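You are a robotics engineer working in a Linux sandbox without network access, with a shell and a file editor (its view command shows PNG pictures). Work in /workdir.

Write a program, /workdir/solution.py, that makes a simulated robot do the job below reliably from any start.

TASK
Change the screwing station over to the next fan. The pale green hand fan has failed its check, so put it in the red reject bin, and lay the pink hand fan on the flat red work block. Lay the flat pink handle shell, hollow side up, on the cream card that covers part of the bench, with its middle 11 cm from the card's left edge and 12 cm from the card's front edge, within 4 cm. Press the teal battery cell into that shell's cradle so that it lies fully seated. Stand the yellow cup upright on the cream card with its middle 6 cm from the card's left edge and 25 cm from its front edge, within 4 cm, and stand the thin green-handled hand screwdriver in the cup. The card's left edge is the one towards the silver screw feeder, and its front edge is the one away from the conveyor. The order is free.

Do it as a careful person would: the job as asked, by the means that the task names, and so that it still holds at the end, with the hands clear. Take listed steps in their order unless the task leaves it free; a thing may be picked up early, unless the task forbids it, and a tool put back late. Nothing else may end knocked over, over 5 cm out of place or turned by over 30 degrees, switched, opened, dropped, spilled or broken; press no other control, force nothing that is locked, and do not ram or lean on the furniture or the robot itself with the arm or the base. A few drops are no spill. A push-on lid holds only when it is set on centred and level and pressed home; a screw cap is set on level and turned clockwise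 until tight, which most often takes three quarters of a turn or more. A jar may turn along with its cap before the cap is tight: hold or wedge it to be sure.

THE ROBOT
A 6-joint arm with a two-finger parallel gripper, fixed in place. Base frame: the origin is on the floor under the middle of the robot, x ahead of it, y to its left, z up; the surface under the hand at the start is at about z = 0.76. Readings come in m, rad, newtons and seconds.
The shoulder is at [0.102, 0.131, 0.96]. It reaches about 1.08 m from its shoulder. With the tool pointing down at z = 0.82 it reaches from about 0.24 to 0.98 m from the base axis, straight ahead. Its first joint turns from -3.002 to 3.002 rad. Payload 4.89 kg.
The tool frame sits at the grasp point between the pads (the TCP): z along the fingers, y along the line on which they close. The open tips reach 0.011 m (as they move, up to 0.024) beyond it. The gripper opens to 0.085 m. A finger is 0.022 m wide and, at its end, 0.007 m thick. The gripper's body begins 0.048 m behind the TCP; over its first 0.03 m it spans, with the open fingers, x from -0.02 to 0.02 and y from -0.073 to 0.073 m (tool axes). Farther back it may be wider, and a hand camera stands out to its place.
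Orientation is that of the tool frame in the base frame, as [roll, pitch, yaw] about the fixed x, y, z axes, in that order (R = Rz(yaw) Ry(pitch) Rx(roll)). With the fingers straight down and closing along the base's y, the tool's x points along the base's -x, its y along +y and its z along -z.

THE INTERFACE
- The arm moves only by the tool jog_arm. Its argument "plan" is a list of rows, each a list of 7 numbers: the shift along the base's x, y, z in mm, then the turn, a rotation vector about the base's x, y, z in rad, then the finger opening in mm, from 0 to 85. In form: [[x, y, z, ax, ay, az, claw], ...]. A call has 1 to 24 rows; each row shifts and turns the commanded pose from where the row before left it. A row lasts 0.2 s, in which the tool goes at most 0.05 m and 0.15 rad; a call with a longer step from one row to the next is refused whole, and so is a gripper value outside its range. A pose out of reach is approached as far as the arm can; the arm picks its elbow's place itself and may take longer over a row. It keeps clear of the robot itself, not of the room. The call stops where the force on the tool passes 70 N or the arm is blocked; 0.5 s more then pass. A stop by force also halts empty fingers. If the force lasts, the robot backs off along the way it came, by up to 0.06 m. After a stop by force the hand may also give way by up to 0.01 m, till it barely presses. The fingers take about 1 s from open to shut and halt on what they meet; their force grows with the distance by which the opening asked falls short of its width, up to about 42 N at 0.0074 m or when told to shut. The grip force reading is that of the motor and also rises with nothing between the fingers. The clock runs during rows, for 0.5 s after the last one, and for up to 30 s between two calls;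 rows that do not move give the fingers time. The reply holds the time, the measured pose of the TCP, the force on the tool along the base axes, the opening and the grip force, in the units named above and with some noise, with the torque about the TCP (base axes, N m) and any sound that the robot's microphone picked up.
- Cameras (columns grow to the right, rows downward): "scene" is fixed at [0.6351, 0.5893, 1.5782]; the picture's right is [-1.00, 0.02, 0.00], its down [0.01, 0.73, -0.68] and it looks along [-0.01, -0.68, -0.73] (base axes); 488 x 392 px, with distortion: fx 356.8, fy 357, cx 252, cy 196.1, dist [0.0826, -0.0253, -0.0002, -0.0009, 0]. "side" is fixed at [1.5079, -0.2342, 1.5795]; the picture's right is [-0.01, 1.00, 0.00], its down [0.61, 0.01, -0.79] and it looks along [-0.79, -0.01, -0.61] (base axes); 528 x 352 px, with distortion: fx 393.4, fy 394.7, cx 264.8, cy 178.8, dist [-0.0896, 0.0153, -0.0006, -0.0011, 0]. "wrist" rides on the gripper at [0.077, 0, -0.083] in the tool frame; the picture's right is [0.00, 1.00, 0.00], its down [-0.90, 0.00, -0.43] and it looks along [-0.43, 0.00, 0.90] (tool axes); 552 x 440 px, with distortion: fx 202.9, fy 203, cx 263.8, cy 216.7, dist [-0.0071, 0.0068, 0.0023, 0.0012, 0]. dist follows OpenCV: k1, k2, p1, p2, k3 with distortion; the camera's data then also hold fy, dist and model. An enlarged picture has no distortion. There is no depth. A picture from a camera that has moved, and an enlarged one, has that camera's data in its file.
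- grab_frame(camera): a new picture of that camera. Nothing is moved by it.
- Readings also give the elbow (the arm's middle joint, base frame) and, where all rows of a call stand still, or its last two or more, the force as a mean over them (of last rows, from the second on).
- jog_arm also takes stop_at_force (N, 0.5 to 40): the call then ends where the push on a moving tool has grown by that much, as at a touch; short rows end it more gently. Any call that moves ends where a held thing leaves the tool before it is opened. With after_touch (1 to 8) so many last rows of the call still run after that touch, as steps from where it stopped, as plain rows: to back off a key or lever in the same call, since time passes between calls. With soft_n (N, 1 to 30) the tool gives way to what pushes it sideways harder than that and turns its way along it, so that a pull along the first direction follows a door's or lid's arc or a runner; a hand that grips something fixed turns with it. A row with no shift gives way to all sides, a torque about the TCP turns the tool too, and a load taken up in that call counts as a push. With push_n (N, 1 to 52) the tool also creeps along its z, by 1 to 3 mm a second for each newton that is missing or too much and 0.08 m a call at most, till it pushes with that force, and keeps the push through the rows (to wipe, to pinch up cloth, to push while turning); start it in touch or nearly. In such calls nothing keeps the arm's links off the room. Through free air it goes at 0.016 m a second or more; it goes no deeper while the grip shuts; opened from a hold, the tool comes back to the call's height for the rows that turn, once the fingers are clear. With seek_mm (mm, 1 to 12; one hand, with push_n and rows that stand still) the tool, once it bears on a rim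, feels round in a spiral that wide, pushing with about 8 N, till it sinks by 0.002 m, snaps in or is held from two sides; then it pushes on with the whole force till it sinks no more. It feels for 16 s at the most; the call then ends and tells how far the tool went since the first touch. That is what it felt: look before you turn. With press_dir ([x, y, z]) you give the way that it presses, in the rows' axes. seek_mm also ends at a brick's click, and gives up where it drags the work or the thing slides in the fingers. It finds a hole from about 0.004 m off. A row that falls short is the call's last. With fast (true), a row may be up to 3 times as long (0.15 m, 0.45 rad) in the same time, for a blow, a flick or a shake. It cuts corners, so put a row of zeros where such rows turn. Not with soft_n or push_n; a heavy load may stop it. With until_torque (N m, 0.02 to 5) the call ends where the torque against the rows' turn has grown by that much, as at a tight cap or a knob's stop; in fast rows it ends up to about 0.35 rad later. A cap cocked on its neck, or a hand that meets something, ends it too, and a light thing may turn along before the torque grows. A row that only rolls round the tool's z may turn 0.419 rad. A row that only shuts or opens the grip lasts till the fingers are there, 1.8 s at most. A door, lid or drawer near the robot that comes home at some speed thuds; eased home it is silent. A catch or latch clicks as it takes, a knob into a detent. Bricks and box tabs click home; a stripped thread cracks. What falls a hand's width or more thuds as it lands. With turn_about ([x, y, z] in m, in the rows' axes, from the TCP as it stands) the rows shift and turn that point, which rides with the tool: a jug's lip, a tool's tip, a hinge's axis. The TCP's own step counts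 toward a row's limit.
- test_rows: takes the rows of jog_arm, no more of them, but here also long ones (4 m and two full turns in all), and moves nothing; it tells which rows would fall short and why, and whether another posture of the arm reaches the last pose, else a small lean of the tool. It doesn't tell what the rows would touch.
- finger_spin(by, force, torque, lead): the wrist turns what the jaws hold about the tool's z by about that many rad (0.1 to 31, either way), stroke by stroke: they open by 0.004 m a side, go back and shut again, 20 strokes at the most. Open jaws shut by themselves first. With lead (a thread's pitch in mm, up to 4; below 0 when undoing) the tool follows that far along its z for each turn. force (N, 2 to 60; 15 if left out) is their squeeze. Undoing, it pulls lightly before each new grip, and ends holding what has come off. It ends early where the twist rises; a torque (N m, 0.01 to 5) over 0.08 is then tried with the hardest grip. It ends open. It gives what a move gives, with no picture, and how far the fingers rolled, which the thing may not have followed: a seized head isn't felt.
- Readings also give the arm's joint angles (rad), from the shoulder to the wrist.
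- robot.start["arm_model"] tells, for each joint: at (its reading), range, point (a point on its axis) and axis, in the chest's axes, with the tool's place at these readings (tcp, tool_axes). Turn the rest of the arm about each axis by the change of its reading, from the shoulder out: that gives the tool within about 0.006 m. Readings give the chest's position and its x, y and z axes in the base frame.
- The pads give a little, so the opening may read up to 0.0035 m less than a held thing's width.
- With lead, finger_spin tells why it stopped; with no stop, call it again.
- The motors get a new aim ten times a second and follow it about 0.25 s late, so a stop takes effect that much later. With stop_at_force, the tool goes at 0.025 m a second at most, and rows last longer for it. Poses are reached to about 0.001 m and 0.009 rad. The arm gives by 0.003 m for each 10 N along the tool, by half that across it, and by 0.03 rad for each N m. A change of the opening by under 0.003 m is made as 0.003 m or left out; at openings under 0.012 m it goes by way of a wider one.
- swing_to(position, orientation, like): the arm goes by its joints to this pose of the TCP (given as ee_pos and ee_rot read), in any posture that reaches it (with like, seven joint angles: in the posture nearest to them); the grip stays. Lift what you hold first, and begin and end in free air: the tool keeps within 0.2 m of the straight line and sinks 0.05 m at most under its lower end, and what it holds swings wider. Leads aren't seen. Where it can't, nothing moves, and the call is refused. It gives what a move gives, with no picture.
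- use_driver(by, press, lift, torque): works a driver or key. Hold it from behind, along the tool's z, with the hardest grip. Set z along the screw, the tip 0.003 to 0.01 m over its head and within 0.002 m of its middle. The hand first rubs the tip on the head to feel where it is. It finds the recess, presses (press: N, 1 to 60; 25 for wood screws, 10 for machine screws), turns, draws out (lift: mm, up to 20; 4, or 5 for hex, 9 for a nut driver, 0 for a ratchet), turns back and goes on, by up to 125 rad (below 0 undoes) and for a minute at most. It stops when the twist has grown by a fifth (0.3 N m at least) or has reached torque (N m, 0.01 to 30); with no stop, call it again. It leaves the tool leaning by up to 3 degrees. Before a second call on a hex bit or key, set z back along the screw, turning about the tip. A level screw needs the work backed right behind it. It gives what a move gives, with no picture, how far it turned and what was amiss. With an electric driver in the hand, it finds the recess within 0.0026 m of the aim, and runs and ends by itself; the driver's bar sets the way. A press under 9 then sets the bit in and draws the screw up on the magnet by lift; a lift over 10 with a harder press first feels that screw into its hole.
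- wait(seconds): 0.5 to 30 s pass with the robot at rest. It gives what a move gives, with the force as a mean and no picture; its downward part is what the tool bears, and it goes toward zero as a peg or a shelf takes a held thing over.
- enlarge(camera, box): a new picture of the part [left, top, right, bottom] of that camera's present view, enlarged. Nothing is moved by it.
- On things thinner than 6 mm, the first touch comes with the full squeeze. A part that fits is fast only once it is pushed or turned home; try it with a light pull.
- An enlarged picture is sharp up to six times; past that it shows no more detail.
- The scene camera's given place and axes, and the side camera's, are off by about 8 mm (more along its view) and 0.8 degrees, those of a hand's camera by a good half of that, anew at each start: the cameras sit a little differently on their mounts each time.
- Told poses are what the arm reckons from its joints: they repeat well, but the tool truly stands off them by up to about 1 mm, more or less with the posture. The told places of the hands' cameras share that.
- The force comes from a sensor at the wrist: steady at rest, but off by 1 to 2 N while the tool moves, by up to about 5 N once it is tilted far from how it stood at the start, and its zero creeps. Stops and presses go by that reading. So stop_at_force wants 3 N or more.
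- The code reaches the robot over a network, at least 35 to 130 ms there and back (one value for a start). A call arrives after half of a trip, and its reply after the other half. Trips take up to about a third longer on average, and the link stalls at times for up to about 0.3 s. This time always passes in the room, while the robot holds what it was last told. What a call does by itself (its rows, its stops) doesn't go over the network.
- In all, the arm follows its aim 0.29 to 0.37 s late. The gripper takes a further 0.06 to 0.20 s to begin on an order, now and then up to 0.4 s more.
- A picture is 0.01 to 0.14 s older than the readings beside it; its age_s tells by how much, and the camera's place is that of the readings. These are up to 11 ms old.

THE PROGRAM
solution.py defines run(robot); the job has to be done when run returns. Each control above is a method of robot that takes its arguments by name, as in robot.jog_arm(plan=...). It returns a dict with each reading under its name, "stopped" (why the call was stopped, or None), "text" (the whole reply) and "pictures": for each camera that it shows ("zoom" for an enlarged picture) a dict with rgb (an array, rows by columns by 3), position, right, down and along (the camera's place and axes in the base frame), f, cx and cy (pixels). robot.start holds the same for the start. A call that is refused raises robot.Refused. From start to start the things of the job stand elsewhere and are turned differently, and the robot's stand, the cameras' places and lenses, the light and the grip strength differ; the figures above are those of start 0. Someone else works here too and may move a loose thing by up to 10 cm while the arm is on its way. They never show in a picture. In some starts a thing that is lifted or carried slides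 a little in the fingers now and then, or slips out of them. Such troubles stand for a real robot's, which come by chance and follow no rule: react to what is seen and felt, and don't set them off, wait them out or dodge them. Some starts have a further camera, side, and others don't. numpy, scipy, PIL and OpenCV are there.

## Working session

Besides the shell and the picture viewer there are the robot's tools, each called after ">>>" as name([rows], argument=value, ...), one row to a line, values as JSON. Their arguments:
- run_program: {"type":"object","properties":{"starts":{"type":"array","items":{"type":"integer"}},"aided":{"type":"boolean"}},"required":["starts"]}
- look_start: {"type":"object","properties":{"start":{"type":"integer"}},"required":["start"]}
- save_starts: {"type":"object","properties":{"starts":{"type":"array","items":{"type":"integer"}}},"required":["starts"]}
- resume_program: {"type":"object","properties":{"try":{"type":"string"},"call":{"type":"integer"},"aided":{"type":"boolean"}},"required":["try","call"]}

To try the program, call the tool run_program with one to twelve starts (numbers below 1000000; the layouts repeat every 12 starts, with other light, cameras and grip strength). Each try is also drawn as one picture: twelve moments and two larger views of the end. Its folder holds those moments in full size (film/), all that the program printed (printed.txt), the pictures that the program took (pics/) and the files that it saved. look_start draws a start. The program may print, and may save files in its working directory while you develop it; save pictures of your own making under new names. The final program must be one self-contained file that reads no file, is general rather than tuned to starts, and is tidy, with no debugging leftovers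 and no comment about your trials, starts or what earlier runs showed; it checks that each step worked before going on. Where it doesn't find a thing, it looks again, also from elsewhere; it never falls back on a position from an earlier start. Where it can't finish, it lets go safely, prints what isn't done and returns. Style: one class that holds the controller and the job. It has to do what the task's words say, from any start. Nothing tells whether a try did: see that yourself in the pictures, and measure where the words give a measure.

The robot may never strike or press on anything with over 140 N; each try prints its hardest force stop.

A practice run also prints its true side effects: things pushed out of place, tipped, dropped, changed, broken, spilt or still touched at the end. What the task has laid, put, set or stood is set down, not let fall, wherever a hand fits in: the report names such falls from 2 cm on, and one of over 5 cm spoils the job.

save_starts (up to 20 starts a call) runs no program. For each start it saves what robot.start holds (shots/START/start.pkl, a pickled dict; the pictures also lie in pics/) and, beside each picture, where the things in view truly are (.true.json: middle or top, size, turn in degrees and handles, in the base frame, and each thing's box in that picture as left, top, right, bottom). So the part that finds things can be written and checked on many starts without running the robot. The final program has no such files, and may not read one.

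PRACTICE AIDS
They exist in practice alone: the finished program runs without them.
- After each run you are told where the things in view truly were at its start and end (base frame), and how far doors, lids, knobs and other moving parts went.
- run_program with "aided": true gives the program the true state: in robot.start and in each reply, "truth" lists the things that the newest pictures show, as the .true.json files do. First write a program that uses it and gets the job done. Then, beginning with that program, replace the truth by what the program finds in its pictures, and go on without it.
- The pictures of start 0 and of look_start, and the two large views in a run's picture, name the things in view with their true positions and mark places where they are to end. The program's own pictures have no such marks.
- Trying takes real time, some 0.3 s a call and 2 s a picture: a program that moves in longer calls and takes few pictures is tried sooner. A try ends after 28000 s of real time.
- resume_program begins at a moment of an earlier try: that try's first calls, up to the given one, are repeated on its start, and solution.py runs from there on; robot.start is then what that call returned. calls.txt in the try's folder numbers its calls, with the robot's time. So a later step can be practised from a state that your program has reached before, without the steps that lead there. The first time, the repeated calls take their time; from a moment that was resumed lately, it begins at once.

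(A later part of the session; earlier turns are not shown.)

```bash
cd /workdir && ls && cat build.sh && wc -l p*.py && cat p6.py
```

```text
bak008
build.sh
c1.py
c2.py
cal.py
col.py
data.py
dev.py
devbase.py
devsol.py
e1.py
e2.py
e3.py
e4.py
e5.py
ed.py
fake.py
final.py
fing.py
fing2.py
fing3.py
lay.py
m0.npy
meas.py
mont.py
n.sh
o0.txt
o2.txt
p1.py
p1b.py
p2.py
p3.py
p4.py
p5.py
p6.py
pdev.py
pics
px1.py
px2.py
px3.py
px4.py
rc.py
ref.pkl
ref.py
rl.py
rm.py
rows.pkl
rp.py
rt.py
runs
shots
show.py
shrink.py
snap_old.py
solution.py
start0
t1.py
t2.py
t3.py
t4.py
t5.py
t6.py
tb.py
tb2.py
tf.py
tl.py
tp.py
tp1.txt
tp2.txt
v
vlog.py
vmulti.py
vp.py
#!/bin/sh
cat p1.py p1b.py p2.py p3.py p4.py p5.py p6.py > final.py
cat final.py pdev.py > devsol.py
if [ "$1" = dev ]; then cp devsol.py solution.py; else cp final.py solution.py; fi
  113 p1.py
  129 p1b.py
  107 p2.py
  147 p3.py
   56 p4.py
  165 p5.py
  630 p6.py
   75 pdev.py
    5 px1.py
    9 px2.py
   10 px3.py
   18 px4.py
 1464 total


# ---------------------------------------------------------------- the controller and the job

class Changeover:
    """Drives the robot through the job. A step that goes wrong raises RuntimeError and is tried anew."""

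    def __init__(self, robot):
        self.robot = robot
        self.reading = robot.start
        self.opening = OPEN
        self.camera = CAMERA
        self.lens = make_view(robot.start["pictures"]["wrist"])
        self.table = 0.76
        self.card = None
        self.poses, self.scores, self.last_seen = {}, {}, {}
        self.sure = set()
        self.grip = None
        self.pressed = False

    # ------------------------------------------------------------ moving

    @property
    def tool(self):
        pose = shift(self.reading["ee_pos"])
        pose[:3, :3] = Rotation.from_euler("xyz", self.reading["ee_rot"]).as_matrix()
        return pose

    def jog(self, rows, **options):
        """Run rows of shifts and turns; tell whether something stopped them."""
        for first in range(0, len(rows), 24):
            plan = [[*map(float, row), float(1000 * self.opening)] for row in rows[first:first + 24]]
            self.reading = self.robot.jog_arm(plan=plan, **options)
            if self.grip and self.reading["grip_width"] < (2 * self.grip.shut + self.grip.width) / 3:
                name, self.grip = self.grip.name, None
                self.last_seen[name] = self.tool[:3, 3]
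                raise RuntimeError(f"the {name} slipped out of the fingers")
            if self.reading["stopped"]:
                return True
        return False

    def follow(self, path, **options):
        rows = []
        for before, after in zip([self.tool, *path], path):
            step = 1000 * (after[:3, 3] - before[:3, 3])
            spin = Rotation.from_matrix(after[:3, :3] @ before[:3, :3].T).as_rotvec()
            parts = 1 + int(max(norm(step) / 49, norm(spin) / 0.147))
            rows += [np.r_[step, spin] / parts] * parts
        stopped = self.jog(rows, **options)
        if stopped and not options:
            raise LookupError(f"no free way was found, the arm was {self.reading['stopped']}")
        return stopped

    def set_fingers(self, opening):
        self.opening = opening
        self.jog([np.zeros(6)])

    def lower(self, tool, beyond=0.0):
        """Go down to a pose, slowly at the end, and stop at a touch; tell whether there was one."""
        height = self.tool[2, 3] - tool[2, 3]
        slow = min(0.006, height)
        heights = [*np.linspace(height, slow, 6)[1:],
                   *np.linspace(slow, -beyond, 3 + min(int(1000 * beyond), 16))[1:]]
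        force = self.reading["wrist_force"][2]
        stopped = self.follow([within_reach(shift(h * Z) @ tool) for h in heights], stop_at_force=4.5)
        return stopped or self.reading["wrist_force"][2] > force + 3

    def room(self, tool, opening, grip=None, ignore=(), sag=0.0):
        """The least gap between the things that stand about and the hand with its load."""
        bodies = [(hand_body(round(1000 * opening)), tool),
                  (WRIST, arm_posture(tool[:3, 3], tool[:3, 2])[1])]
        if grip:
            bodies.append((KINDS[grip.name].body, shift((0.01 - sag) * Z) @ tool @ grip.held))
        return min((clearance(body, pose, KINDS[name].body, self.poses[name])
                    for body, pose in bodies for name in self.poses if name not in ignore), default=1)

    def in_free_air(self, tool):
        if not self.grip:
            return self.room(tool, OPEN) > 0.028
        return self.room(tool, self.grip.width, self.grip, sag=SAG.get(self.grip.name, 0)) > 0.028

    def clear_above(self, tool, least=0.0):
        """The pose, raised until the hand and its load are in free air, above whatever is not yet found."""
        if self.grip:
            lowest = apply(tool @ self.grip.held, KINDS[self.grip.name].body.corners)[:, 2].min()
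            unknown = [KINDS[name].body.high[2] for name in KINDS if name not in (*self.poses, self.grip.name)]
            least = max(least, self.table + max(unknown, default=0) + 0.03 - lowest)
        for height in np.arange(least, least + 0.25, 0.01):
            raised = within_reach(shift(height * Z) @ tool)
            if self.in_free_air(raised):
                break
        return raised

    def rise(self, least=0.04):
        """Go straight up into free air."""
        start = self.tool
        height = self.clear_above(start, least)[2, 3] - start[2, 3]
        shares = np.linspace(0, 1, 4 + int(height / 0.018))[1:] ** 1.5
        self.follow([within_reach(shift(share * height * Z) @ start) for share in shares])

    def travel(self, end):
        """Go to a pose over all that is in the way: low with a load, high without."""
        start = self.tool
        path = straight_path(start, end, 0.03 if self.grip else 0.045)
        heights = np.array([self.clear_above(pose)[2, 3] for pose in path])
        if not self.grip and norm((end - start)[:2, 3]) > 0.12:
            heights = np.maximum(heights, self.table + 0.2)
        apart = abs(np.subtract.outer(range(len(path)), range(len(path))))
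        heights = (heights - 0.025 * np.maximum(apart - 1, 0)).max(1)
        self.follow([*(within_reach(shift((height - pose[2, 3]) * Z) @ pose)
                       for pose, height in zip(path, heights)), end])

    def go_over(self, point, height, roll=0.0):
        """Hold the hand over a point of the bench, to look at it."""
        point = np.r_[point[:2], self.table]
        if not self.grip:
            self.opening = OPEN
        self.travel(within_reach(arm_posture(point + height * Z, -Z)[1] @ turn(roll * Z), point))

    # ------------------------------------------------------------ looking

    def picture(self, points=None):
        """A wrist picture, enlarged round some points if these are given, with the hand masked."""
        if points is None:
            picture = self.robot.grab_frame(camera="wrist")["pictures"]["wrist"]
        else:
            pixels = project(posed(self.lens, self.tool @ self.camera), points)
            size = np.array(self.lens.hidden.shape[::-1])
            low = np.clip(pixels.min(0) - 12, 0, size - 92)
            high = np.clip(pixels.max(0) + 12, low + 92, size)
            reply = self.robot.enlarge(camera="wrist", box=[int(edge) for edge in (*low, *high)])
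            picture = reply["pictures"]["zoom"]
        view = make_view(picture)
        view.tool = view.pose @ inv(CAMERA)
        view = posed(view, view.tool @ self.camera)
        hand = placed(view.tool, hand_solids(min(self.reading["grip_width"], OPEN))[:-1])
        view.hidden = view.hidden | grow(silhouette(view, hand), 1 + view.f / 200)
        return in_colours(view, self.card.white) if self.card else view

    def pixels_of(self, view, name):
        """The pixels that may show a thing, and those in which something may stand before it."""
        kind = KINDS[name]
        base = max(self.poses[name][2, 3], self.table) if name in self.poses else self.table
        level = base + min(kind.middle[2] + 0.004, 0.02)
        solids = placed(view.tool @ self.grip.held, KINDS[self.grip.name].shown) if self.grip else []
        for other, pose in self.poses.items():
            if other not in (name, "block") and (name, other) != ("battery", "shell"):
                alike = KINDS[other].colours[0] == kind.colours[0]
                solids += [solid if alike else np.maximum(solid, [-9, -9, level])
                           for solid in placed(pose, KINDS[other].shown)
                           if alike or solid[:, 2].max() > level]
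        hidden = view.hidden | grow(silhouette(view, solids), 2)
        return mask_of(view, kind, hidden, kind.length * view.f / (view.pose[2, 3] - self.table)), hidden

    def support(self, name, places):
        """The height of what the thing would rest on at each of these places."""
        if name == "block" or "block" not in self.poses:
            return self.table
        top = KINDS["block"].body.high
        return self.table + top[2] * (abs(apply(inv(self.poses["block"]), places)) < top)[:, :2].all(1)

    def on_bench(self, name, point):
        """Tell whether a place is in the work area: before the belt and clear of the switch box."""
        depth, side = apply(inv(self.card.frame), point)[:2] / self.card.size
        if name == "feeder":
            return abs(depth) < 0.56 and norm(point[:2]) < 1.3
        rightmost = -0.15 if depth > 0 else -0.5
        return -2 < depth < 0.5 and side * self.card.left > rightmost and norm(point[:2]) < 1.3

    def stands(self, name):
        return name in self.poses and abs(self.poses[name][2, 0]) > 0.5

    def note(self, name, pose, score):
        self.poses[name], self.scores[name] = pose, score
        self.last_seen[name] = apply(pose, KINDS[name].middle)

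    def forget(self, name):
        self.poses.pop(name, None)
        self.sure.discard(name)

    def update(self, view, name, wanted=False, leeway=0.0):
        """Bring what is known of a thing up to date from a picture; tell whether it shows the thing."""
        kind, known = KINDS[name], self.poses.get(name)
        if name == "screwdriver" and self.stands(name) and not wanted:
            return False
        mask, hidden = self.pixels_of(view, name)
        share = 0 if known is None else share_in_view(view, kind, hidden, known)
        match = likeness(view, kind, mask, hidden, known) if share > 0.3 else 0
        if name in self.sure and not wanted and (match > 0.68 or share < 0.4):
            return match > 0.68
        pose, score = detect(view, kind, mask, hidden, self.table, lambda places: self.support(name, places),
                             lambda point: self.on_bench(name, point), [known] if match else [])
        gone = share > 0.6 and match < 0.25 or share > 0.4 and score > 0.62 and match < score - 0.15
        if score and share_in_view(view, kind, hidden, pose) > 0.6:
            enough = (0.68 if wanted else 0.62) - leeway
            if name in self.sure and not gone:
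                enough = 0.5 if norm(apply(pose, kind.middle) - self.last_seen[name]) < 0.03 else 1
            if score > enough and (known is None or gone or score > self.scores[name] - 0.2 * wanted):
                self.note(name, tip_first(view, pose) if name == "screwdriver" else pose, score)
                return True
        if gone:
            self.forget(name)
        return not gone and match > 0.68

    def look(self, wanted=None, closely=True, leeway=0.0):
        """Look round, or closely at one thing; tell whether that thing was seen."""
        enlarged = closely and wanted in self.poses
        view = self.picture(apply(self.poses[wanted], KINDS[wanted].around) if enlarged else None)
        seen = [name for name in KINDS if not (self.grip and name == self.grip.name)
                and self.update(view, name, closely and name == wanted, leeway * (name == wanted))]
        return wanted in seen

    def still_there(self, name):
        """Tell whether the little that shows of a thing past the hand is where it should be."""
        if name not in self.poses:
            return False
        kind, pose = KINDS[name], self.poses[name]
        view = self.picture(apply(pose, kind.around))
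        mask, hidden = self.pixels_of(view, name)
        showing = silhouette(view, placed(pose, kind.shown)) & ~hidden
        return showing.sum() < 1000 or likeness(view, kind, mask, hidden, pose) > 0.55

    def inspect(self, name, leeway=0.0):
        """Go over the place where a thing is thought to be; tell whether it is there."""
        for _ in range(3):
            if name not in self.poses:
                break
            middle = self.last_seen[name]
            self.go_over(middle, 0.14 + 1.3 * KINDS[name].body.high[2])
            if not self.look(name, leeway=leeway):
                self.forget(name)
                self.look(name, False, leeway)
            elif norm(self.last_seen[name] - middle) < 0.03:
                self.sure.add(name)
                return True
        return False

    def locate(self, name):
        """Find a thing: where it was, then round there, then all along the bench, then less strictly."""
        if self.inspect(name):
            return
        near = self.last_seen.get(name, self.tool[:3, 3])
        places = apply(self.card.frame, box([-0.4, -0.1], np.arange(-0.3, 1.3, 0.3), [0]))
        places = [place for place in places if 0.3 < norm((place - SHOULDER)[:2]) < 1.05]
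        places.sort(key=lambda place: norm((place - near)[:2]))
        for leeway, place in product((0, 0.14), [near, *places]):
            self.forget(name)
            self.go_over(place, 0.28)
            if self.look(name, False, leeway) and self.inspect(name, leeway):
                return
        self.forget(name)
        raise LookupError(f"the {name} is nowhere to be seen")

    # ------------------------------------------------------------ getting to know the bench

    def find_card(self):
        """Look at pale patches from above until one is the whole card; return that picture."""
        views = [make_view(picture) for picture in self.robot.start["pictures"].values()]
        spots = [spot for rank in zip(*(pale_spots(view, self.table) for view in views)) for spot in rank]
        for spot in [*spots, *(apply(turn(yaw * Z), 0.75 * X) for yaw in (-45, 0, 45))]:
            place = spot - 0.1 * unit(spot * [1, 1, 0])
            for height in (0.34, 0.34, 0.37, 0.4):
                self.go_over(place, height)
                view = self.picture()
                card = measure_card(view, self.table)
                if card is None:
                    break
                if card.whole and norm((card.frame[:3, 3] - place)[:2]) < 0.04:
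                    self.card = card
                    return view
                place = card.frame[:3, 3]
        raise LookupError("the card is nowhere to be seen")

    def calibrate_camera(self):
        """Find how the camera sits on its mount, from the dark finger pads seen against the card."""
< truncated lines 368-404 >
... view = posed(view, view.tool @ self.camera)
        self.card = measure_card(view, self.table)
        for name in KINDS:
            self.update(in_colours(view, self.card.white), name)
        self.forget("feeder")
        self.last_seen["feeder"] = apply(self.card.frame, [*(self.card.size * [0.2, 0.7]), 0])
        for name in KINDS:
            if name not in self.poses or self.scores[name] < 0.75:
                with suppress(LookupError):
                    self.locate(name)
        feeder = self.poses.get("feeder", self.card.frame @ shift(Y))
        self.card.left = np.sign((inv(self.card.frame) @ feeder)[1, 3])

    def mark(self, name):
        """The frame at the place on the card where this thing belongs."""
        from_left, from_front = FROM_LEFT_AND_FRONT[name]
        depth, width = self.card.size
        return self.card.frame @ shift([from_front - depth / 2, self.card.left * (width / 2 - from_left), 0])

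    def home(self, name):
        """The frame of what the thing goes into or onto."""
        home = STEPS[name][0]
        if home == "card":
            return self.mark(name)
        if home not in self.poses:
            self.locate(home)
        return self.poses[home]

    def on_shell(self, name):
        """Tell whether this is the battery, lying somewhere on or in the shell."""
        if name != "battery" or not {name, "shell"} <= self.poses.keys():
            return False
        return (abs(inv(self.poses["shell"]) @ self.poses[name])[:2, 3] < [0.06, 0.024]).all()

    # ------------------------------------------------------------ picking and putting

    def way_down(self, tool, grip, loaded, ignore, allowance=0.0):
        """What it costs, for want of room, to come straight down to a pose."""
        room = 1
        for height in (0, 0.02, 0.05, 0.09):
            raised = within_reach(shift(height * Z) @ tool)
            room = min(room, allowance + self.room(raised, grip.wide, grip if loaded else None, ignore))
            if room < 0:
                break
        return tightness(room)

    def plan(self, choices, goals):
        """The best of these grips, and the tool's pose when it has the thing at the best of these goals."""
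        pairs = [(grip, cost, goal @ inv(grip.held)) for grip in choices for cost, goal in goals]
        pairs = [(grip.cost + cost + effort(grip.tool, tool), grip, tool) for grip, cost, tool in pairs]
        best, least = None, np.inf
        for cost, grip, tool in sorted(pairs, key=lambda pair: pair[0]):
            if cost >= least:
                break
            hollow = {"shell", "cup"} & {STEPS[grip.name][0]}
            cost += self.way_down(tool, grip, True, {grip.name, *hollow})
            if cost < least:
                best, least = (grip, tool), cost
        if best is None:
            raise RuntimeError("there is no clear way to bring it there")
        return best

    def goals(self, name, origin):
        home = self.home(name)
        return [(cost, home @ goal) for cost, goal in STEPS[name][1](lie_of(origin))]

    def choose_grip(self, name):
        """The best grip with room to spare, or else one that has to feel its way past a neighbour."""
        pose, ignore = self.poses[name], {"shell"} if self.on_shell(name) else ()
        for play, allowance in ((0.014, 0), (0.007, 0.005), (0.007, 0.012)):
            choices = []
            for grip in grips(name, pose, self.table, play):
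                grip.cost += effort(self.tool, grip.tool)
                if grip.cost < np.inf:
                    grip.cost += self.way_down(grip.tool, grip, False, ignore, allowance)
                if grip.cost < np.inf:
                    choices.append(grip)
            if choices:
                return self.plan(choices, self.goals(name, pose))[0]
        raise RuntimeError("the fingers cannot get at it")

    def approach(self, name):
        """Bring the fingers to just above a thing, with an eye on it; return the grip to take."""
        grip = self.choose_grip(name)
        for _ in range(5):
            self.travel(self.clear_above(grip.tool, 0.07))
            if not self.look(name):
                self.locate(name)
            before, grip = grip, self.choose_grip(name)
            if norm((grip.origin - before.origin)[:3, 3]) < 0.008:
                self.opening = grip.wide
                self.travel(self.clear_above(grip.tool, 0.03))
                self.set_fingers(grip.wide)
                if self.still_there(name):
                    return grip
                self.locate(name)
                grip = self.choose_grip(name)
        raise RuntimeError("it is not under the fingers when they come close")

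    def pick(self, name):
        """Take hold of a thing and lift it. For a thin one the tips go right down to the bench."""
        grip = self.approach(name)
        self.lower(grip.tool, 0.003 * (grip.width < 0.012))
        if self.tool[2, 3] > grip.tool[2, 3] + (0.012 if self.on_shell(name) else 0.003):
            raise RuntimeError("the fingers met something on their way down")
        self.set_fingers(grip.shut)
        if abs(self.reading["grip_width"] - grip.width) > 0.004:
            self.set_fingers(grip.wide)
            raise RuntimeError("the fingers did not close on it as they should")
        self.grip = grip
        self.forget(name)
        self.rise(0.03)

    def check_load(self):
        """See how the load sits in the fingers, if it is wide enough to show; tell whether it has slid."""
        grip, kind = self.grip, KINDS[self.grip.name]
        if grip.width < 0.02:
            return False
        view = self.picture(apply(self.tool @ grip.held, kind.around))
        hidden = view.hidden | silhouette(view, [apply(view.tool, np.vstack(pads(grip.width)))])
        mask = mask_of(view, kind, view.hidden, kind.length * pixels_per_metre(view, view.tool[:3, 3]))
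        edges = mask_edges(mask, hidden)

        def slid(values):
            return shift([values[0], 0, values[1]]) @ turn(values[2] * Y) @ grip.held

        def fit(held):
            return likeness(view, kind, mask, hidden, view.tool @ held)

        if len(edges[0]) < 10:
            return False
        spread = [0.008, 0.2 * kind.body.high[2], 12]
        held = max((slid(fit_outline(view, edges, hidden,
                                     lambda values: placed(view.tool @ slid(values), kind.shown),
                                     [0, 0, tilt], spread)) for tilt in (0, -20, 20)), key=fit)
        self.dbg = '%.2f %.2f' % (fit(grip.held), fit(held)); self.dbg2 = held
        if fit(held) < max(fit(grip.held) + 0.11, 0.78):
            return False
        grip.held = held
        return True

    def viewpoint(self, name, tool):
        """A pose close to this one from which the camera sees a thing past the hand and its load."""
        parts = [*hand_solids(self.grip.width)[:-1], *placed(self.grip.held, KINDS[self.grip.name].shown)]
        hidden = grow(self.lens.hidden | silhouette(posed(self.lens, self.camera), parts), 3)
        ahead = unit(np.cross(tool[:3, 1], Z))

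        def merit(pose):
            view = posed(self.lens, pose @ self.camera)
            share = share_in_view(view, KINDS[name], hidden, self.poses[name])
            return max(share, 0.5) - norm((pose - tool)[:3, 3])

        poses = [shift(step * ahead + up * Z) @ tool
                 for step, up in product(np.arange(-0.12, 0.13, 0.03), (0, 0.03, 0.06))]
        free = [pose for pose in poses if posture_of(pose)[0] < STRETCH and self.in_free_air(pose)]
        return max([tool, *free], key=merit)

    def aim(self, goals=None):
        """The tool's pose with the load at the best of its goals."""
        self.grip.tool = self.tool
        return self.plan([self.grip], goals or self.goals(self.grip.name, self.grip.origin))[1]

    def put(self, goals=None):
        """Carry the load to its place, lower it until it is borne there, and let go."""
        home = STEPS[self.grip.name][0]
        for slack in (0.012, 0.02, 0.028):
            if home in KINDS and not goals:
                self.travel(self.viewpoint(home, self.clear_above(self.aim(), 0.03)))
                if not (self.look(home) or self.still_there(home)):
                    self.locate(home)
            for _ in range(3):
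                tool = self.aim(goals)
                self.travel(self.clear_above(tool, 0.025))
                if not self.check_load():
                    break
            borne = self.lower(tool, 0.014) or self.lower(self.tool, 0.014)
            if borne and self.tool[2, 3] < tool[2, 3] + slack:
                return self.let_go()
            self.rise(0.03)
            self.check_load()
        raise RuntimeError("it did not come to rest where it should")

    def let_go(self):
        grip, self.grip = self.grip, None
        self.note(grip.name, self.tool @ grip.held, 0.0)
        self.sure.add(grip.name)
        between_walls = grip.name == "battery"
        self.set_fingers(grip.width + 0.004 if between_walls else grip.wide)
        self.rise()

    def recover(self):
        """After a mishap: put a load back where it came from, or else straight down, and stand clear."""
        troubles = (RuntimeError, LookupError, self.robot.Refused)
        with suppress(*troubles):
            self.rise()
            if self.grip:
                self.put([(cost, shift(self.grip.origin[:3, 3]) @ goal)
                          for cost, goal in card_goals(lie_of(self.grip.origin))])
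        with suppress(*troubles):
            if self.grip:
                self.lower(shift((self.table - self.tool[2, 3]) * Z) @ self.tool)
                self.let_go()

    # ------------------------------------------------------------ the steps

    def press_battery(self):
        """Push the cell home with the shut finger tips, and feel whether it lies as low as it should."""
        pose = self.poses["battery"]
        top = np.r_[pose[:2, 3], self.table + SEATED_TOP + tip_length(0)]

        def cost(option):
            return effort(self.tool, option) + tightness(self.room(option, 0, ignore=("battery", "shell")))

        tool = min((frame(top, side * pose[:3, 0], -Z) for side in (1, -1)), key=cost)
        self.opening = 0.0
        self.travel(self.clear_above(tool, 0.02))
        self.set_fingers(0.0)
        if self.lower(tool, 0.004) and self.tool[2, 3] < top[2] + 0.009:
            self.jog([np.zeros(6)] * 10, push_n=28)
            self.pressed = abs(self.tool[2, 3] - top[2]) < 0.002
        self.rise()

    def find_at_cup(self, roll):
        """Look from two sides for the screwdriver in the cup or across its rim; tell whether it is there.

        The camera is rolled to the far side, so that the green belt is not behind the green handle.
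        """
        cup, kind = self.home("screwdriver")[:3, 3], KINDS["screwdriver"]
        space = rounded(Z, [(0.1, 0.08), (0.16, 0.08)], [cup])
        heights = cup[2] + np.arange(0, 0.17, 0.001)
        sights, rays = [], []
        for side in (-0.07, 0.07):
            self.go_over(cup + side * unit(np.cross(cup - SHOULDER, Z)), 0.27, roll)
            view = self.picture(space)
            handle = small_parts(view.masks["green"], 0.0012 * pixels_per_metre(view, cup + 0.12 * Z) ** 2)
            handle = largest_part(handle & silhouette(view, [space]) & ~view.hidden)
            if not handle.any():
                return False
            sights.append((view, handle))
            middle = [ndimage.center_of_mass(handle)[::-1]]
            rays.append(np.vstack([on_plane(view, middle, height) for height in heights]))
        middle = np.mean(rays, axis=0)[norm(rays[0] - rays[1], axis=1).argmin()]
        low = middle[2] < cup[2] + 0.085
        if low and norm((middle - cup)[:2]) > 0.03:
            return False

        def fit(pose):
            return np.mean([likeness(view, kind, handle, view.hidden, pose) for view, handle in sights])

        pose = max((shift(middle) @ turn(yaw * Z) @ turn(pitch * Y) @ shift(-kind.middle)
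                    for yaw, pitch in product(range(0, 360, 4), (-60,) if low else (0, 60))), key=fit)
        self.dbg = '%.2f %s' % (fit(pose), (middle - cup).round(3))
        if fit(pose) < 0.45:
            return False
        self.note("screwdriver", tip_first(view, pose), 0.0)
        self.sure.add("screwdriver")
        return True

    def is_done(self, name):
        """Look whether a thing is where it belongs."""
        home = self.home(name)
        if name == "screwdriver" and norm((self.last_seen.get(name, 0) - home[:3, 3])[:2]) < 0.15:
            roll = np.copysign(135, posture_of(self.tool)[1])
            if self.find_at_cup(roll) or self.find_at_cup(-roll):
                return self.stands(name)
            self.forget(name)
        self.locate(name)
        if self.on_shell(name):
            self.look("shell")
        pose = inv(self.poses.get(STEPS[name][0], home)) @ self.poses[name]
        if name == "green fan":
            return (abs(apply(pose, KINDS[name].middle)) < [0.1, 0.06, 0.08]).all()
        if name == "pink fan":
            return norm(apply(pose, FAN_PIVOT)[:2]) < 0.03
        if name == "battery":
            lies = (abs(pose[:2, 3] - CRADLE[:2]) < [0.009, 0.003]).all() and abs(pose[1, 0]) < 0.08
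            if lies and not self.pressed:
                self.press_battery()
                return self.pressed and self.is_done(name)
            self.pressed = lies
            return lies
        return name != "screwdriver" and norm(pose[:2, 3]) < 0.025

    def see_to(self, name):
        """Bring a thing to its place unless it is there; return what is amiss and whether it was moved."""
        trouble, moved = None, False
        for attempts_left in range(4, -1, -1):
            try:
                if self.is_done(name):
                    return None, moved
                if attempts_left:
                    trouble = "it does not stay where it was put"
                    self.pick(name)
                    moved = True
                    self.put()
            except (RuntimeError, LookupError, self.robot.Refused) as error:
                trouble = str(error)
                self.recover()
                if isinstance(error, LookupError):
                    break
        return trouble, moved

    def run(self):
        try:
            self.survey()
        except (RuntimeError, LookupError, self.robot.Refused) as error:
            print(f"Nothing is done: {error}.")
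            return self.recover()
        for _ in range(3):
            results = {name: self.see_to(name) for name in STEPS}
            if not any(moved for _, moved in results.values()):
                break
        for name, (trouble, _) in results.items():
            if trouble:
                print(f"Not done: the {name} is not in its place ({STEPS[name][0]}): {trouble}.")


def run(robot):
    Changeover(robot).run()
```

```bash
cd /workdir && sed -n 285,335p p6.py; cat p5.py
```

```text
            def mount(values):
                return CAMERA @ shift(values[:3]) @ turn(values[3:])

            values = np.zeros(6)
            for spread in (0.03, 0.03, 0.3):
                values = fit_outline(view, edges, nothing, lambda trial: placed(inv(mount(trial)), fingers),
                                     values, [0.005] * 3 + [spread] * 3, 20)
            shape = silhouette(view, placed(inv(mount(values)), fingers))
            if dark[shape].mean() > 0.85 and dark[grow(shape, 4) & ~grow(shape, 2)].mean() < 0.6:
                self.camera = mount(values)
                return

    def touch_table(self):
        tool = arm_posture(self.card.bare + tip_length(0) * Z, -Z)[1]
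        self.opening = 0.0
        self.travel(shift(0.03 * Z) @ tool)
        self.set_fingers(0.0)
        if not self.lower(tool, 0.02):
            raise RuntimeError("the bench was not felt")
        self.table = self.tool[2, 3] - tip_length(0)
        self.rise()

    def survey(self):
        view = self.find_card()
        self.calibrate_camera()
        self.touch_table()
        view = posed(view, view.tool @ self.camera)
        self.card = measure_card(view, self.table)
        for name in KINDS:
            self.update(in_colours(view, self.card.white), name)
        self.forget("feeder")
        self.last_seen["feeder"] = apply(self.card.frame, [*(self.card.size * [0.2, 0.7]), 0])
        for name in KINDS:
            if name not in self.poses or self.scores[name] < 0.75:
                with suppress(LookupError):
                    self.locate(name)
        feeder = self.poses.get("feeder", self.card.frame @ shift(Y))
        self.card.left = np.sign((inv(self.card.frame) @ feeder)[1, 3])

    def mark(self, name):
        """The frame at the place on the card where this thing belongs."""
        from_left, from_front = FROM_LEFT_AND_FRONT[name]
        depth, width = self.card.size
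        return self.card.frame @ shift([from_front - depth / 2, self.card.left * (width / 2 - from_left), 0])

    def home(self, name):
        """The frame of what the thing goes into or onto."""
        home = STEPS[name][0]
        if home == "card":
            return self.mark(name)


# ---------------------------------------------------------------- the arm

SHOULDER = np.array([0.06, 0, 0.96])
STRETCH = 0.803
WRIST = make_body([box([-0.05, 0.16], [-0.06, 0.18], [-0.3, -0.185])])


@lru_cache(maxsize=None)
def hand_body(millimetres):
    return make_body(hand_solids(millimetres / 1000))


def arm_posture(position, along):
    """For a tool at this place, pointing this way: the arm's stretch, and the pose without roll."""
    wrist = position - 0.242 * along - SHOULDER
    pan = np.arctan2(wrist[1], wrist[0]) - np.arcsin(0.134 / max(norm(wrist[:2]), 0.134))
    sideways = np.array([-np.sin(pan), np.cos(pan), 0])
    inward = unit(np.cross(sideways, along))
    return norm(wrist + 0.1 * inward - 0.134 * sideways), frame(position, inward, along)


def posture_of(tool):
    """The arm's stretch and the hand's roll."""
    stretch, unrolled = arm_posture(tool[:3, 3], tool[:3, 2])
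    return stretch, heading(tool[:3, 0] @ unrolled[:3, :3])


def within_reach(tool, pivot=None):
    """The pose, leant outwards about a pivot as far as the arm needs."""
    pivot = tool[:3, 3] if pivot is None else pivot
    lean = about(pivot, 0.5 * unit(np.cross(pivot - SHOULDER, Z)))
    for _ in range(110):
        if posture_of(tool)[0] <= STRETCH:
            break
        tool = lean @ tool
    return tool


def straight_path(start, end, pace):
    """Poses from start to end that ease in and out and never roll the hand through its stop."""
    rolls = posture_of(start)[1], posture_of(end)[1]
    turning = abs(rolls[1] - rolls[0]) + angle_between(start[:3, 2], end[:3, 2])
    count = 2 + int(1.4 * max(norm(end[:3, 3] - start[:3, 3]) / pace, turning / 8))
    path = []
    for share in np.linspace(0, 1, count + 1):
        share -= 0.08 * np.sin(2 * np.pi * share)
        between = start + share * (end - start)
        unrolled = arm_posture(between[:3, 3], unit(between[:3, 2]))[1]
        path.append(unrolled @ turn(np.interp(share, (0, 1), rolls) * Z))
    return path


def effort(start, end):
    """What it costs to roll from one pose to another and to lean there; endless beyond reach."""
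    stretch, roll = posture_of(end)
    if not 0.2 < stretch < STRETCH or abs(roll) > 165:
        return np.inf
    sideways = end[:3, 2] @ unit(np.cross(end[:3, 3] - SHOULDER, Z))
    return (0.01 * abs(roll - posture_of(start)[1]) + 0.004 * abs(roll)
            + 0.03 * angle_between(end[:3, 2], -Z) + 8 * sideways ** 2)


def tightness(room):
    """What it costs to pass this close to something."""
    return np.inf if room < 0 else np.interp(room, (0, 0.005, 0.015, 0.028), (7, 1.5, 0.4, 0))


# ---------------------------------------------------------------- grips and goals

# The holds (cost, point, the way across and the width there), how far the tips go past the point,
# and how much less than the width the fingers are asked for.
FAN_HOLDS = [(cost, (x, 0, 0.02), across, width) for cost, x in ((0, -0.014), (1.5, -0.032))
             for across, width in ((Y, 0.024), (Z, 0.04))]
BATTERY_HOLDS = [*((250 * abs(x), (x, 0, 0.009), Y, 0.018) for x in (0, -0.006, 0.006)),
                 *((4 + 100 * abs(y), (0, y, 0.013), X, 0.065) for y in (0, -0.006, 0.006))]
HOLDS = {
    "green fan": (FAN_HOLDS, 0.004, 0.012),
    "pink fan": (FAN_HOLDS, 0.011, 0.012),
    "shell": ([(60 * abs(x), (x, 0, 0.007), Y, 0.04) for x in (0, -0.03, 0.03)], 0.005, 0.006),
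    "battery": (BATTERY_HOLDS, 0.005, 0.01),
    "screwdriver": ([(cost, (x, 0, 0.005), Y, 0.01) for cost, x in ((0, -0.056), (1.5, -0.064), (3, -0.048))],
                    0.004, 0.01),
    "cup": ([(0, (0, 0, 0.097), turn(yaw * Z)[:3, 0], 0.073) for yaw in range(0, 180, 20)], 0.022, 0.0055),
}
# How far the heavy end may sink when a fan slides in the fingers.
SAG = {"green fan": 0.045, "pink fan": 0.03}


def grips(name, pose, table, play):
    """The ways to take hold of a thing from above, with the fingers opened so much wider than it is."""
    holds, depth, squeeze = HOLDS[name]
    for (cost, point, across, width), side, pitch in product(holds, (1, -1), range(-30, 31, 10)):
        across = side * pose[:3, :3] @ across
        if abs(across[2]) < 0.5:
            x = unit(np.cross(Z, across))
            tool = (frame(apply(pose, point), x, np.cross(x, across)) @ turn(pitch * Y)
                    @ shift((depth - tip_length(width)) * Z))
            lift = max(0, table + 0.001 - apply(tool, np.vstack(pads(width)))[:, 2].min())
            tool[2, 3] += lift
            yield SimpleNamespace(name=name, tool=tool, held=inv(tool) @ pose, origin=pose, width=width,
                                  shut=width - squeeze, wide=min(width + play, OPEN),
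                                  cost=cost + (pitch / 14) ** 2 + 1500 * lift)


def lowered(name, rotation, pivot, place):
    """The thing, turned like this, with its pivot over a place and its lowest corner at that height."""
    offset = place - apply(rotation, pivot)
    offset[2] = place[2] - apply(rotation, KINDS[name].body.corners)[:, 2].min()
    return shift(offset) @ rotation


def lie_of(pose):
    """The way that a thing lies, without its place and its heading."""
    return turn(-heading(pose[:3, 0]) * Z) @ shift(-pose[:3, 3]) @ pose


def bin_goals(lie):
    """Poses in the bin. Dipping the head keeps the hand above the rim; leaning reaches a far bin."""
    leans = [(0, 0, 0), (10, 0, 0.015), (15, 0, 0.022), (20, 25, 0.01), (30, 25, 0.015), (35, 25, 0.025)]
    for (lean, skew, across), side, way, along, dip in product(
            leans, (1, -1), (1, -1), (0, -0.012, 0.012), (4, 9, 14, 20, 28)):
        yaw = side * (way * (90 - skew) - 90)
        rotation = turn(side * lean * X) @ turn(yaw * Z) @ turn(dip * Y) @ lie
        place = np.array([0.003 + along, side * across, 0.004])
        yield (40 * abs(along) + (dip / 7) ** 2 + 0.3 * lean,
               lowered("green fan", rotation, KINDS["green fan"].middle, place))


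FAN_PIVOT = np.array([0.018, -0.008, 0.02])
CRADLE = np.array([-0.015, 0, 0.002])
SEATED_TOP = 0.0188


def block_goals(lie):
    return [(0, lowered("pink fan", turn(yaw * Z) @ lie, FAN_PIVOT, 0.03 * Z)) for yaw in range(0, 360, 30)]


def card_goals(lie):
    """Poses at a mark on the card, or a little beside it."""
    return [(200 * norm(offset), shift(offset) @ turn(yaw * Z) @ lie) for yaw, offset in
            product(range(0, 360, 30), 0.015 * np.array([0 * X, X, -X, Y, -Y]))]


def cradle_goals(lie):
    return [(0, shift(CRADLE) @ turn(yaw * Z) @ lie) for yaw in (0, 180)]


def cup_goals(lie):
    """The screwdriver with its tip on the cup's floor and its shaft close to the rim."""
    return [(0, turn(yaw * Z) @ lowered("screwdriver", turn(67 * Y) @ lie, (0.0775, 0, 0.0045),
                                        np.array([0.012, 0, 0.004]))) for yaw in range(0, 360, 20)]


# The order of the job: each thing, what it goes into or onto, and its poses there.
STEPS = {
    "green fan": ("bin", bin_goals),
    "pink fan": ("block", block_goals),
    "shell": ("card", card_goals),
    "battery": ("shell", cradle_goals),
    "cup": ("card", card_goals),
    "screwdriver": ("cup", cup_goals),
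}
FROM_LEFT_AND_FRONT = {"shell": (0.11, 0.12), "cup": (0.06, 0.25)}
```

```bash
cd /workdir && cat p1.py p1b.py p2.py
```

```text
"""Change the screwing station over to the next fan.

Every thing is a few convex solids and a colour. It is found by fitting the
outline of those solids to the wrist camera's pictures, and the same solids
serve to choose grips and paths that keep clear of everything else.
Poses are 4 x 4 matrices, lengths are in m and angles in degrees.
"""
from contextlib import suppress
from functools import lru_cache
from itertools import product
from types import SimpleNamespace

import cv2
import numpy as np
from numpy.linalg import inv, norm
from scipy import ndimage
from scipy.spatial import ConvexHull, cKDTree
from scipy.spatial.transform import Rotation

X, Y, Z = np.eye(3)


# ---------------------------------------------------------------- geometry

def shift(offset):
    pose = np.eye(4)
    pose[:3, 3] = offset
    return pose


def turn(vector):
    """The rotation about a vector, by as many degrees as it is long."""
    pose = np.eye(4)
    pose[:3, :3] = cv2.Rodrigues(np.radians(np.array(vector, float)))[0]
    return pose


def about(point, vector):
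    return shift(point) @ turn(vector) @ shift(-point)


def frame(origin, x, z):
    return np.vstack([np.column_stack([x, np.cross(z, x), z, origin]), [0, 0, 0, 1]])


def apply(pose, points):
    return np.asarray(points) @ pose[:3, :3].T + pose[:3, 3]


def placed(pose, solids):
    return [apply(pose, solid) for solid in solids]


def unit(vectors):
    return vectors / (norm(vectors, axis=-1, keepdims=True) + 1e-12)


def heading(vector):
    return np.degrees(np.arctan2(vector[1], vector[0]))


def angle_between(a, b):
    return np.degrees(np.arccos(np.clip(unit(a) @ unit(b), -1, 1)))


def swing(a, b):
    """The shortest rotation vector that takes one direction to another."""
    return unit(np.cross(a, b) + 1e-9 * X) * angle_between(a, b)


def box(x, y, z):
    return np.array(list(product(x, y, z)), float)


def rounded(axis, levels, centres=((0, 0, 0),), sides=16):
    """The corners of a solid made of circles: (place along the axis, radius) at each centre."""
    angles = np.linspace(0, 2 * np.pi, sides, endpoint=False)[:, None]
    ring = np.cos(angles) * np.roll(axis, 1) + np.sin(angles) * np.roll(axis, 2)
    return np.vstack([centre + place * axis + radius * ring
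                      for centre in np.array(centres, float) for place, radius in levels])



def make_body(solids):
    """Convex solids, with points along their edges and the planes of their faces."""
    hulls = [ConvexHull(solid) for solid in solids]
    points = [hull.points[hull.vertices] for hull in hulls]
    for hull in hulls:
        for face, corner in product(range(len(hull.simplices)), range(3)):
            other = hull.neighbors[face, corner]
            if other > face and hull.equations[face, :3] @ hull.equations[other, :3] < 0.999:
                a, b = hull.points[np.delete(hull.simplices[face], corner)]
                points.append(np.linspace(a, b, int(norm(a - b) / 0.007) + 2)[1:-1])
    planes = [np.unique(hull.equations.round(5), axis=0) for hull in hulls]
    corners = np.vstack(solids)
    return SimpleNamespace(solids=solids, corners=corners, points=np.vstack(points),
                           low=corners.min(0), high=corners.max(0), planes=np.vstack(planes),
                           starts=np.cumsum([0] + [len(part) for part in planes[:-1]]))


def clearance(body, pose, other, other_pose, enough=0.03):
    """The gap between two bodies, up to what is enough; below zero where they overlap."""
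    gap = enough
    ours, theirs = apply(pose, body.corners), apply(other_pose, other.corners)
    if max(*(ours.min(0) - theirs.max(0)), *(theirs.min(0) - ours.max(0))) > enough:
        return gap
    for a, b, relative in ((body, other, inv(other_pose) @ pose), (other, body, inv(pose) @ other_pose)):
        points = apply(relative, a.points)
        points = points[((points > b.low - enough) & (points < b.high + enough)).all(1)]
        if len(points):
            beyond = points @ b.planes[:, :3].T + b.planes[:, 3]
            gap = min(gap, np.maximum.reduceat(beyond, b.starts, axis=1).min())
    return gap

# ---------------------------------------------------------------- the hand

OPEN = 0.085
CAMERA = shift([0.077, 0, -0.0821]) @ turn(-25.5 * Y) @ turn(90 * Z)


def tip_length(opening):
    """How far the finger tips reach beyond the tool's origin."""
    return np.sqrt(0.0571 ** 2 - (opening / 2 - 0.006) ** 2) - 0.033


def pads(opening):
    tip, inner = tip_length(opening), opening / 2
    centres = box([-0.007, 0.007], [0], [tip - 0.004, tip - 0.0335])
    pad = rounded(Y, [(inner, 0.004), (inner + 0.0065, 0.004)], centres, sides=12)
    return [pad, pad * [1, -1, 1]]


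def hand_solids(opening):
    """Pads, finger links, palm, wrist, camera and the box opposite it, in the tool's frame."""
    tip, inner = tip_length(opening), opening / 2
    knuckle = (0, 0.058 + 0.08 * opening, -0.066 - 0.29 * opening)
    finger = [box([-0.0075, 0.0075], [inner + 0.006, inner + 0.0135], [tip - 0.045, tip - 0.005]),
              rounded(X, [(-0.0135, 0.006), (0.0135, 0.006)],
                      [knuckle, (0, inner + 0.027, tip - 0.051), (0, inner + 0.01, tip - 0.04)], 8),
              rounded(X, [(-0.0195, 0.006), (0.0195, 0.006)],
                      [(0, 0.0127, -0.08), (0, inner + 0.007, tip - 0.045)], 8)]
    camera = [(x, y, z) for y in (-0.013, 0.013) for x, z in
              [(0.035, -0.13), (0.099, -0.108), (0.089, -0.085), (0.066, -0.095)]]
    return [*pads(opening), *finger, *(part * [1, -1, 1] for part in finger),
            np.vstack([box([-0.016, 0.016], [-0.02, 0.02], [-0.0505]),
                       box([-0.02, 0.02], [-0.042, 0.042], [-0.085, -0.105])]),
            rounded(Z, [(-0.105, 0.038), (-0.24, 0.05)], sides=12),
            box([-0.055, -0.032], [-0.02, 0.02], [-0.123, -0.085]), np.array(camera)]


# ---------------------------------------------------------------- the things
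# Each has its origin under its middle, on the surface that it rests on.

FAN_HINGE = np.array([0.048, 0, 0.02])


def fan_solids(fold):
    """A fan on the narrow side of its handle, with its head towards x."""
    handle = rounded(Z, [(0, 0.012), (0.04, 0.012)], [(-0.0445, 0, 0), (0.0455, 0, 0)])
    head = rounded(Y, [(-0.031, 0.027), (0.031, 0.029)], [(0.089, 0, 0.02)])
    return [handle, apply(about(FAN_HINGE, -fold * Z), head)]


def shell_solids():
    body = rounded(Z, [(0, 0.003), (0.012, 0.005)], box([-0.0545, 0.044], [-0.015, 0.015], [0]), 8)
    lug = rounded(Y, [(0.009, 0.007), (0.0185, 0.007)], [(0.0525, 0, 0.007)], 8)
    return [body, lug, lug * [1, -1, 1]]


def battery_solids():
    return [rounded(X, [(-0.0325, 0.009), (0.0325, 0.009)], [0.009 * Z])]


def cup_solids():
    return [rounded(Z, [(0, 0.029), (0.1, 0.0365)], sides=24)]


def screwdriver_solids():
    return [rounded(X, [(-0.0775, 0.005), (-0.031, 0.005)], [0.0045 * Z], 12),
            rounded(X, [(-0.031, 0.0015), (0.0775, 0.0015)], [0.0045 * Z], 6)]


def bin_solids():
    """Two sides, the back, the low front and the floor."""
    length, width = [-0.1175, 0.1175], [-0.074, 0.074]
    side = box(length, [0.069, 0.074], [0, 0.125])
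    return [side, side * [1, -1, 1], box([-0.1175, -0.104], width, [0, 0.125]),
            box([0.111, 0.1175], width, [0, 0.062]), box(length, width, [0, 0.004])]


def block_solids():
    return [box([-0.066, 0.066], [-0.0745, 0.0745], [0, 0.03])]


def feeder_solids():
    return [box([-0.09, 0.09], [-0.06, 0.06], [0, 0.1]), box([-0.09, 0], [-0.06, 0.06], [0, 0.155])]


def electric_driver_solids():
    """The body, and room on either side for its bit, its cord and its start lever."""
    return [rounded(X, [(-0.085, 0.017), (0, 0.021), (0.085, 0.017)], [0.019 * Z], 8),
            np.vstack([box([-0.18, 0.18], [0], [0, 0.02]), box([-0.06, 0.06], [-0.034, 0.034], [0, 0.03])])]


def resting_poses(corners, weight, downs):
    """How a thing with its weight at this point settles when laid with these sides down."""
    faces = ConvexHull(corners - weight).equations
    nearest = [faces[np.where(faces[:, :3] @ down > 0.9, faces[:, 3], -1).argmax()] for down in downs]
    turns = [turn(swing(face[:3], -Z)) for face in nearest]
    return [shift(-apply(pose, corners)[:, 2].min() * Z) @ pose for pose in turns]


def make_kind(solids, colours, coloured_solids=None, yaws=360, rests=()):
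    """A thing: its body, its main and further colours, and the ways that it may lie."""
    body, shown = make_body(solids), make_body(solids[:coloured_solids])
    return SimpleNamespace(body=body, colours=colours, shown=shown.solids,
                           middle=(shown.low + shown.high) / 2, length=max(shown.high - shown.low),
                           around=box(*np.c_[body.low - 0.015, body.high + 0.015]),
                           dots=shown.points[::len(shown.points) // 100 + 1],
                           yaws=range(0, yaws, 15), rests=[np.eye(4), *rests])


def fan_kind(fold, *colours):
    solids = fan_solids(fold)
    weight = (solids[0].mean(0) + solids[1].mean(0)) / 2
    rests = resting_poses(np.vstack(solids), weight, [-Z, Z, -Y, Y])
    return make_kind(solids, [*colours, "glare", "trim grey"], rests=rests)


# From tall to flat, so that each is known before it can hide another.
KINDS = {
    "feeder": make_kind(feeder_solids(), ["silver", "steel", "glare"]),
    "bin": make_kind(bin_solids(), ["red"]),
    "cup": make_kind(cup_solids(), ["yellow"], yaws=1),
    "electric driver": make_kind(electric_driver_solids(), ["blue"], 1, yaws=180),
    "block": make_kind(block_solids(), ["brick red", "pink", "glare"], yaws=180),
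    "green fan": fan_kind(0, "pale green", "green shade", "green sheen"),
    "pink fan": fan_kind(40, "pink"),
    "battery": make_kind(battery_solids(), ["teal", "teal shade"], yaws=180),
    "screwdriver": make_kind(screwdriver_solids(), ["green"], 1, yaws=180),
    "shell": make_kind(shell_solids(), ["pink", "glare"]),
}

# ---------------------------------------------------------------- pictures

def project(view, points):
    local = apply(view.inverse, points)
    return view.centre + view.f * local[..., :2] / np.maximum(local[..., 2:], 0.004)


def on_plane(view, pixels, height):
    """Where the rays through these pixels meet a level plane."""
    flat = (np.asarray(pixels, float) - view.centre) / view.f
    rays = np.c_[flat, np.ones(len(flat))] @ view.pose[:3, :3].T
    eye = view.pose[:3, 3]
    return eye + rays * ((height - eye[2]) / np.minimum(rays[:, 2:], -0.05))


def posed(view, pose):
    """The same picture, taken to be seen from this camera pose."""
    return SimpleNamespace(**{**vars(view), "pose": pose, "inverse": inv(pose)})


def make_view(picture):
    """A picture without distortion, with its camera's stated pose."""
    rgba = cv2.cvtColor(np.ascontiguousarray(picture["rgb"], np.uint8), cv2.COLOR_RGB2RGBA)
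    f, cx, cy = picture["f"], picture["cx"], picture["cy"]
    if picture.get("dist") is not None:
        lens = np.array([[f, 0, cx], [0, picture.get("fy", f), cy], [0, 0, 1]])
        plain = np.array([[f, 0, cx], [0, f, cy], [0, 0, 1]])
        rgba = cv2.undistort(rgba, lens, np.array(picture["dist"], float), None, plain)
    pose = shift(picture["position"])
    axes = np.column_stack([picture["right"], picture["down"], picture["along"]])
    pose[:3, :3] = Rotation.from_matrix(axes).as_matrix()
    view = SimpleNamespace(rgb=rgba[..., :3].copy(), hidden=rgba[..., 3] < 255,
                           f=f, centre=np.array([cx, cy]) - 0.5)
    return posed(view, pose)


def silhouette(view, solids):
    canvas = np.zeros(view.hidden.shape, np.uint8)
    for solid in solids:
        if apply(view.inverse, solid)[:, 2].max() > 0.02:
            corners = np.clip(project(view, solid), -8000, 8000)
            cv2.fillConvexPoly(canvas, cv2.convexHull(np.int32(corners * 4)), 1, shift=2)
    return canvas > 0


def grow(mask, pixels):
    size = 2 * int(round(pixels)) + 1
    return cv2.dilate(np.uint8(mask), np.ones((size, size))) > 0


def sample(image, pixels, outside):
    return ndimage.map_coordinates(image, [pixels[..., 1], pixels[..., 0]], order=0, cval=outside)


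def mask_edges(mask, hidden):
    """The visible edge points of a mask and their outward normals."""
    rows, columns = np.nonzero(mask & grow(~mask, 1) & ~grow(hidden, 2))
    soft = cv2.GaussianBlur(np.float32(mask), (0, 0), 1.5)
    slopes = [cv2.Sobel(soft, -1, 1, 0)[rows, columns], cv2.Sobel(soft, -1, 0, 1)[rows, columns]]
    normals = -unit(np.column_stack(slopes))
    return np.c_[columns, rows] + 0.5 * normals, normals


def outline(view, solids, hidden):
    """Points on the solids' visible outline: two corners, the share between them, the normal."""
    pixels = project(view, np.vstack(solids))
    bounds = np.cumsum([0] + [len(solid) for solid in solids])
    rings = [a + cv2.convexHull(np.float32(pixels[a:b]), returnPoints=False).ravel()
             for a, b in zip(bounds, bounds[1:])]
    first, second = np.concatenate(rings), np.concatenate([np.roll(r, -1) for r in rings])
    sides = pixels[second] - pixels[first]
    normals = unit(sides[:, ::-1] * [1, -1])
    walked = np.r_[0, np.cumsum(norm(sides, axis=1))]
    steps = np.interp(np.linspace(0, walked[-1], 400, endpoint=False), walked, range(len(walked)))
    side, share = np.int64(steps), (steps % 1)[:, None]
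    points = pixels[first[side]] + share * sides[side]
    beyond = points @ normals.T - (normals * pixels[first]).sum(1)
    starts = np.cumsum([0] + [len(ring) for ring in rings[:-1]])
    covered = np.maximum.reduceat(beyond, starts, axis=1).min(1) < -0.3
    keep = ~covered & (sample(np.uint8(hidden), points, 1) == 0)
    return first[side[keep]], second[side[keep]], share[keep], normals[side[keep]]


def fit_outline(view, edges, hidden, build, guess, spread, rounds=12):
    """Adjust build's parameters until its outline lies on the edges; spread is how far each may be off."""
    places, normals = edges
    guess, spread = np.array(guess, float), np.array(spread, float)
    values = guess.copy()
    tree = cKDTree(np.c_[places, 25 * normals])
    for tolerance in np.geomspace(25, 1, rounds):
        first, second, share, facing = outline(view, build(values), hidden)
        if len(first) < 10:
            break
        trials = [values, *(values + np.diag(spread / 500))]
        corners = project(view, np.array([np.vstack(build(trial)) for trial in trials]))
        points = corners[:, first] * (1 - share) + corners[:, second] * share
        gap, nearest = tree.query(np.c_[points[0], 25 * facing])
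        errors = ((points - places[nearest]) * facing).sum(2)
        weights = 1 / (1 + (errors[0] / tolerance) ** 2) / (1 + (gap / (6 + 3 * tolerance)) ** 4)
        slopes = (errors[1:] - errors[0]) * 500
        stiffness = 10 * tolerance ** 2
        values -= spread * np.linalg.solve(
            (slopes * weights) @ slopes.T + stiffness * np.eye(len(values)),
            (slopes * weights) @ errors[0] + stiffness * (values - guess) / spread)
    return values
```

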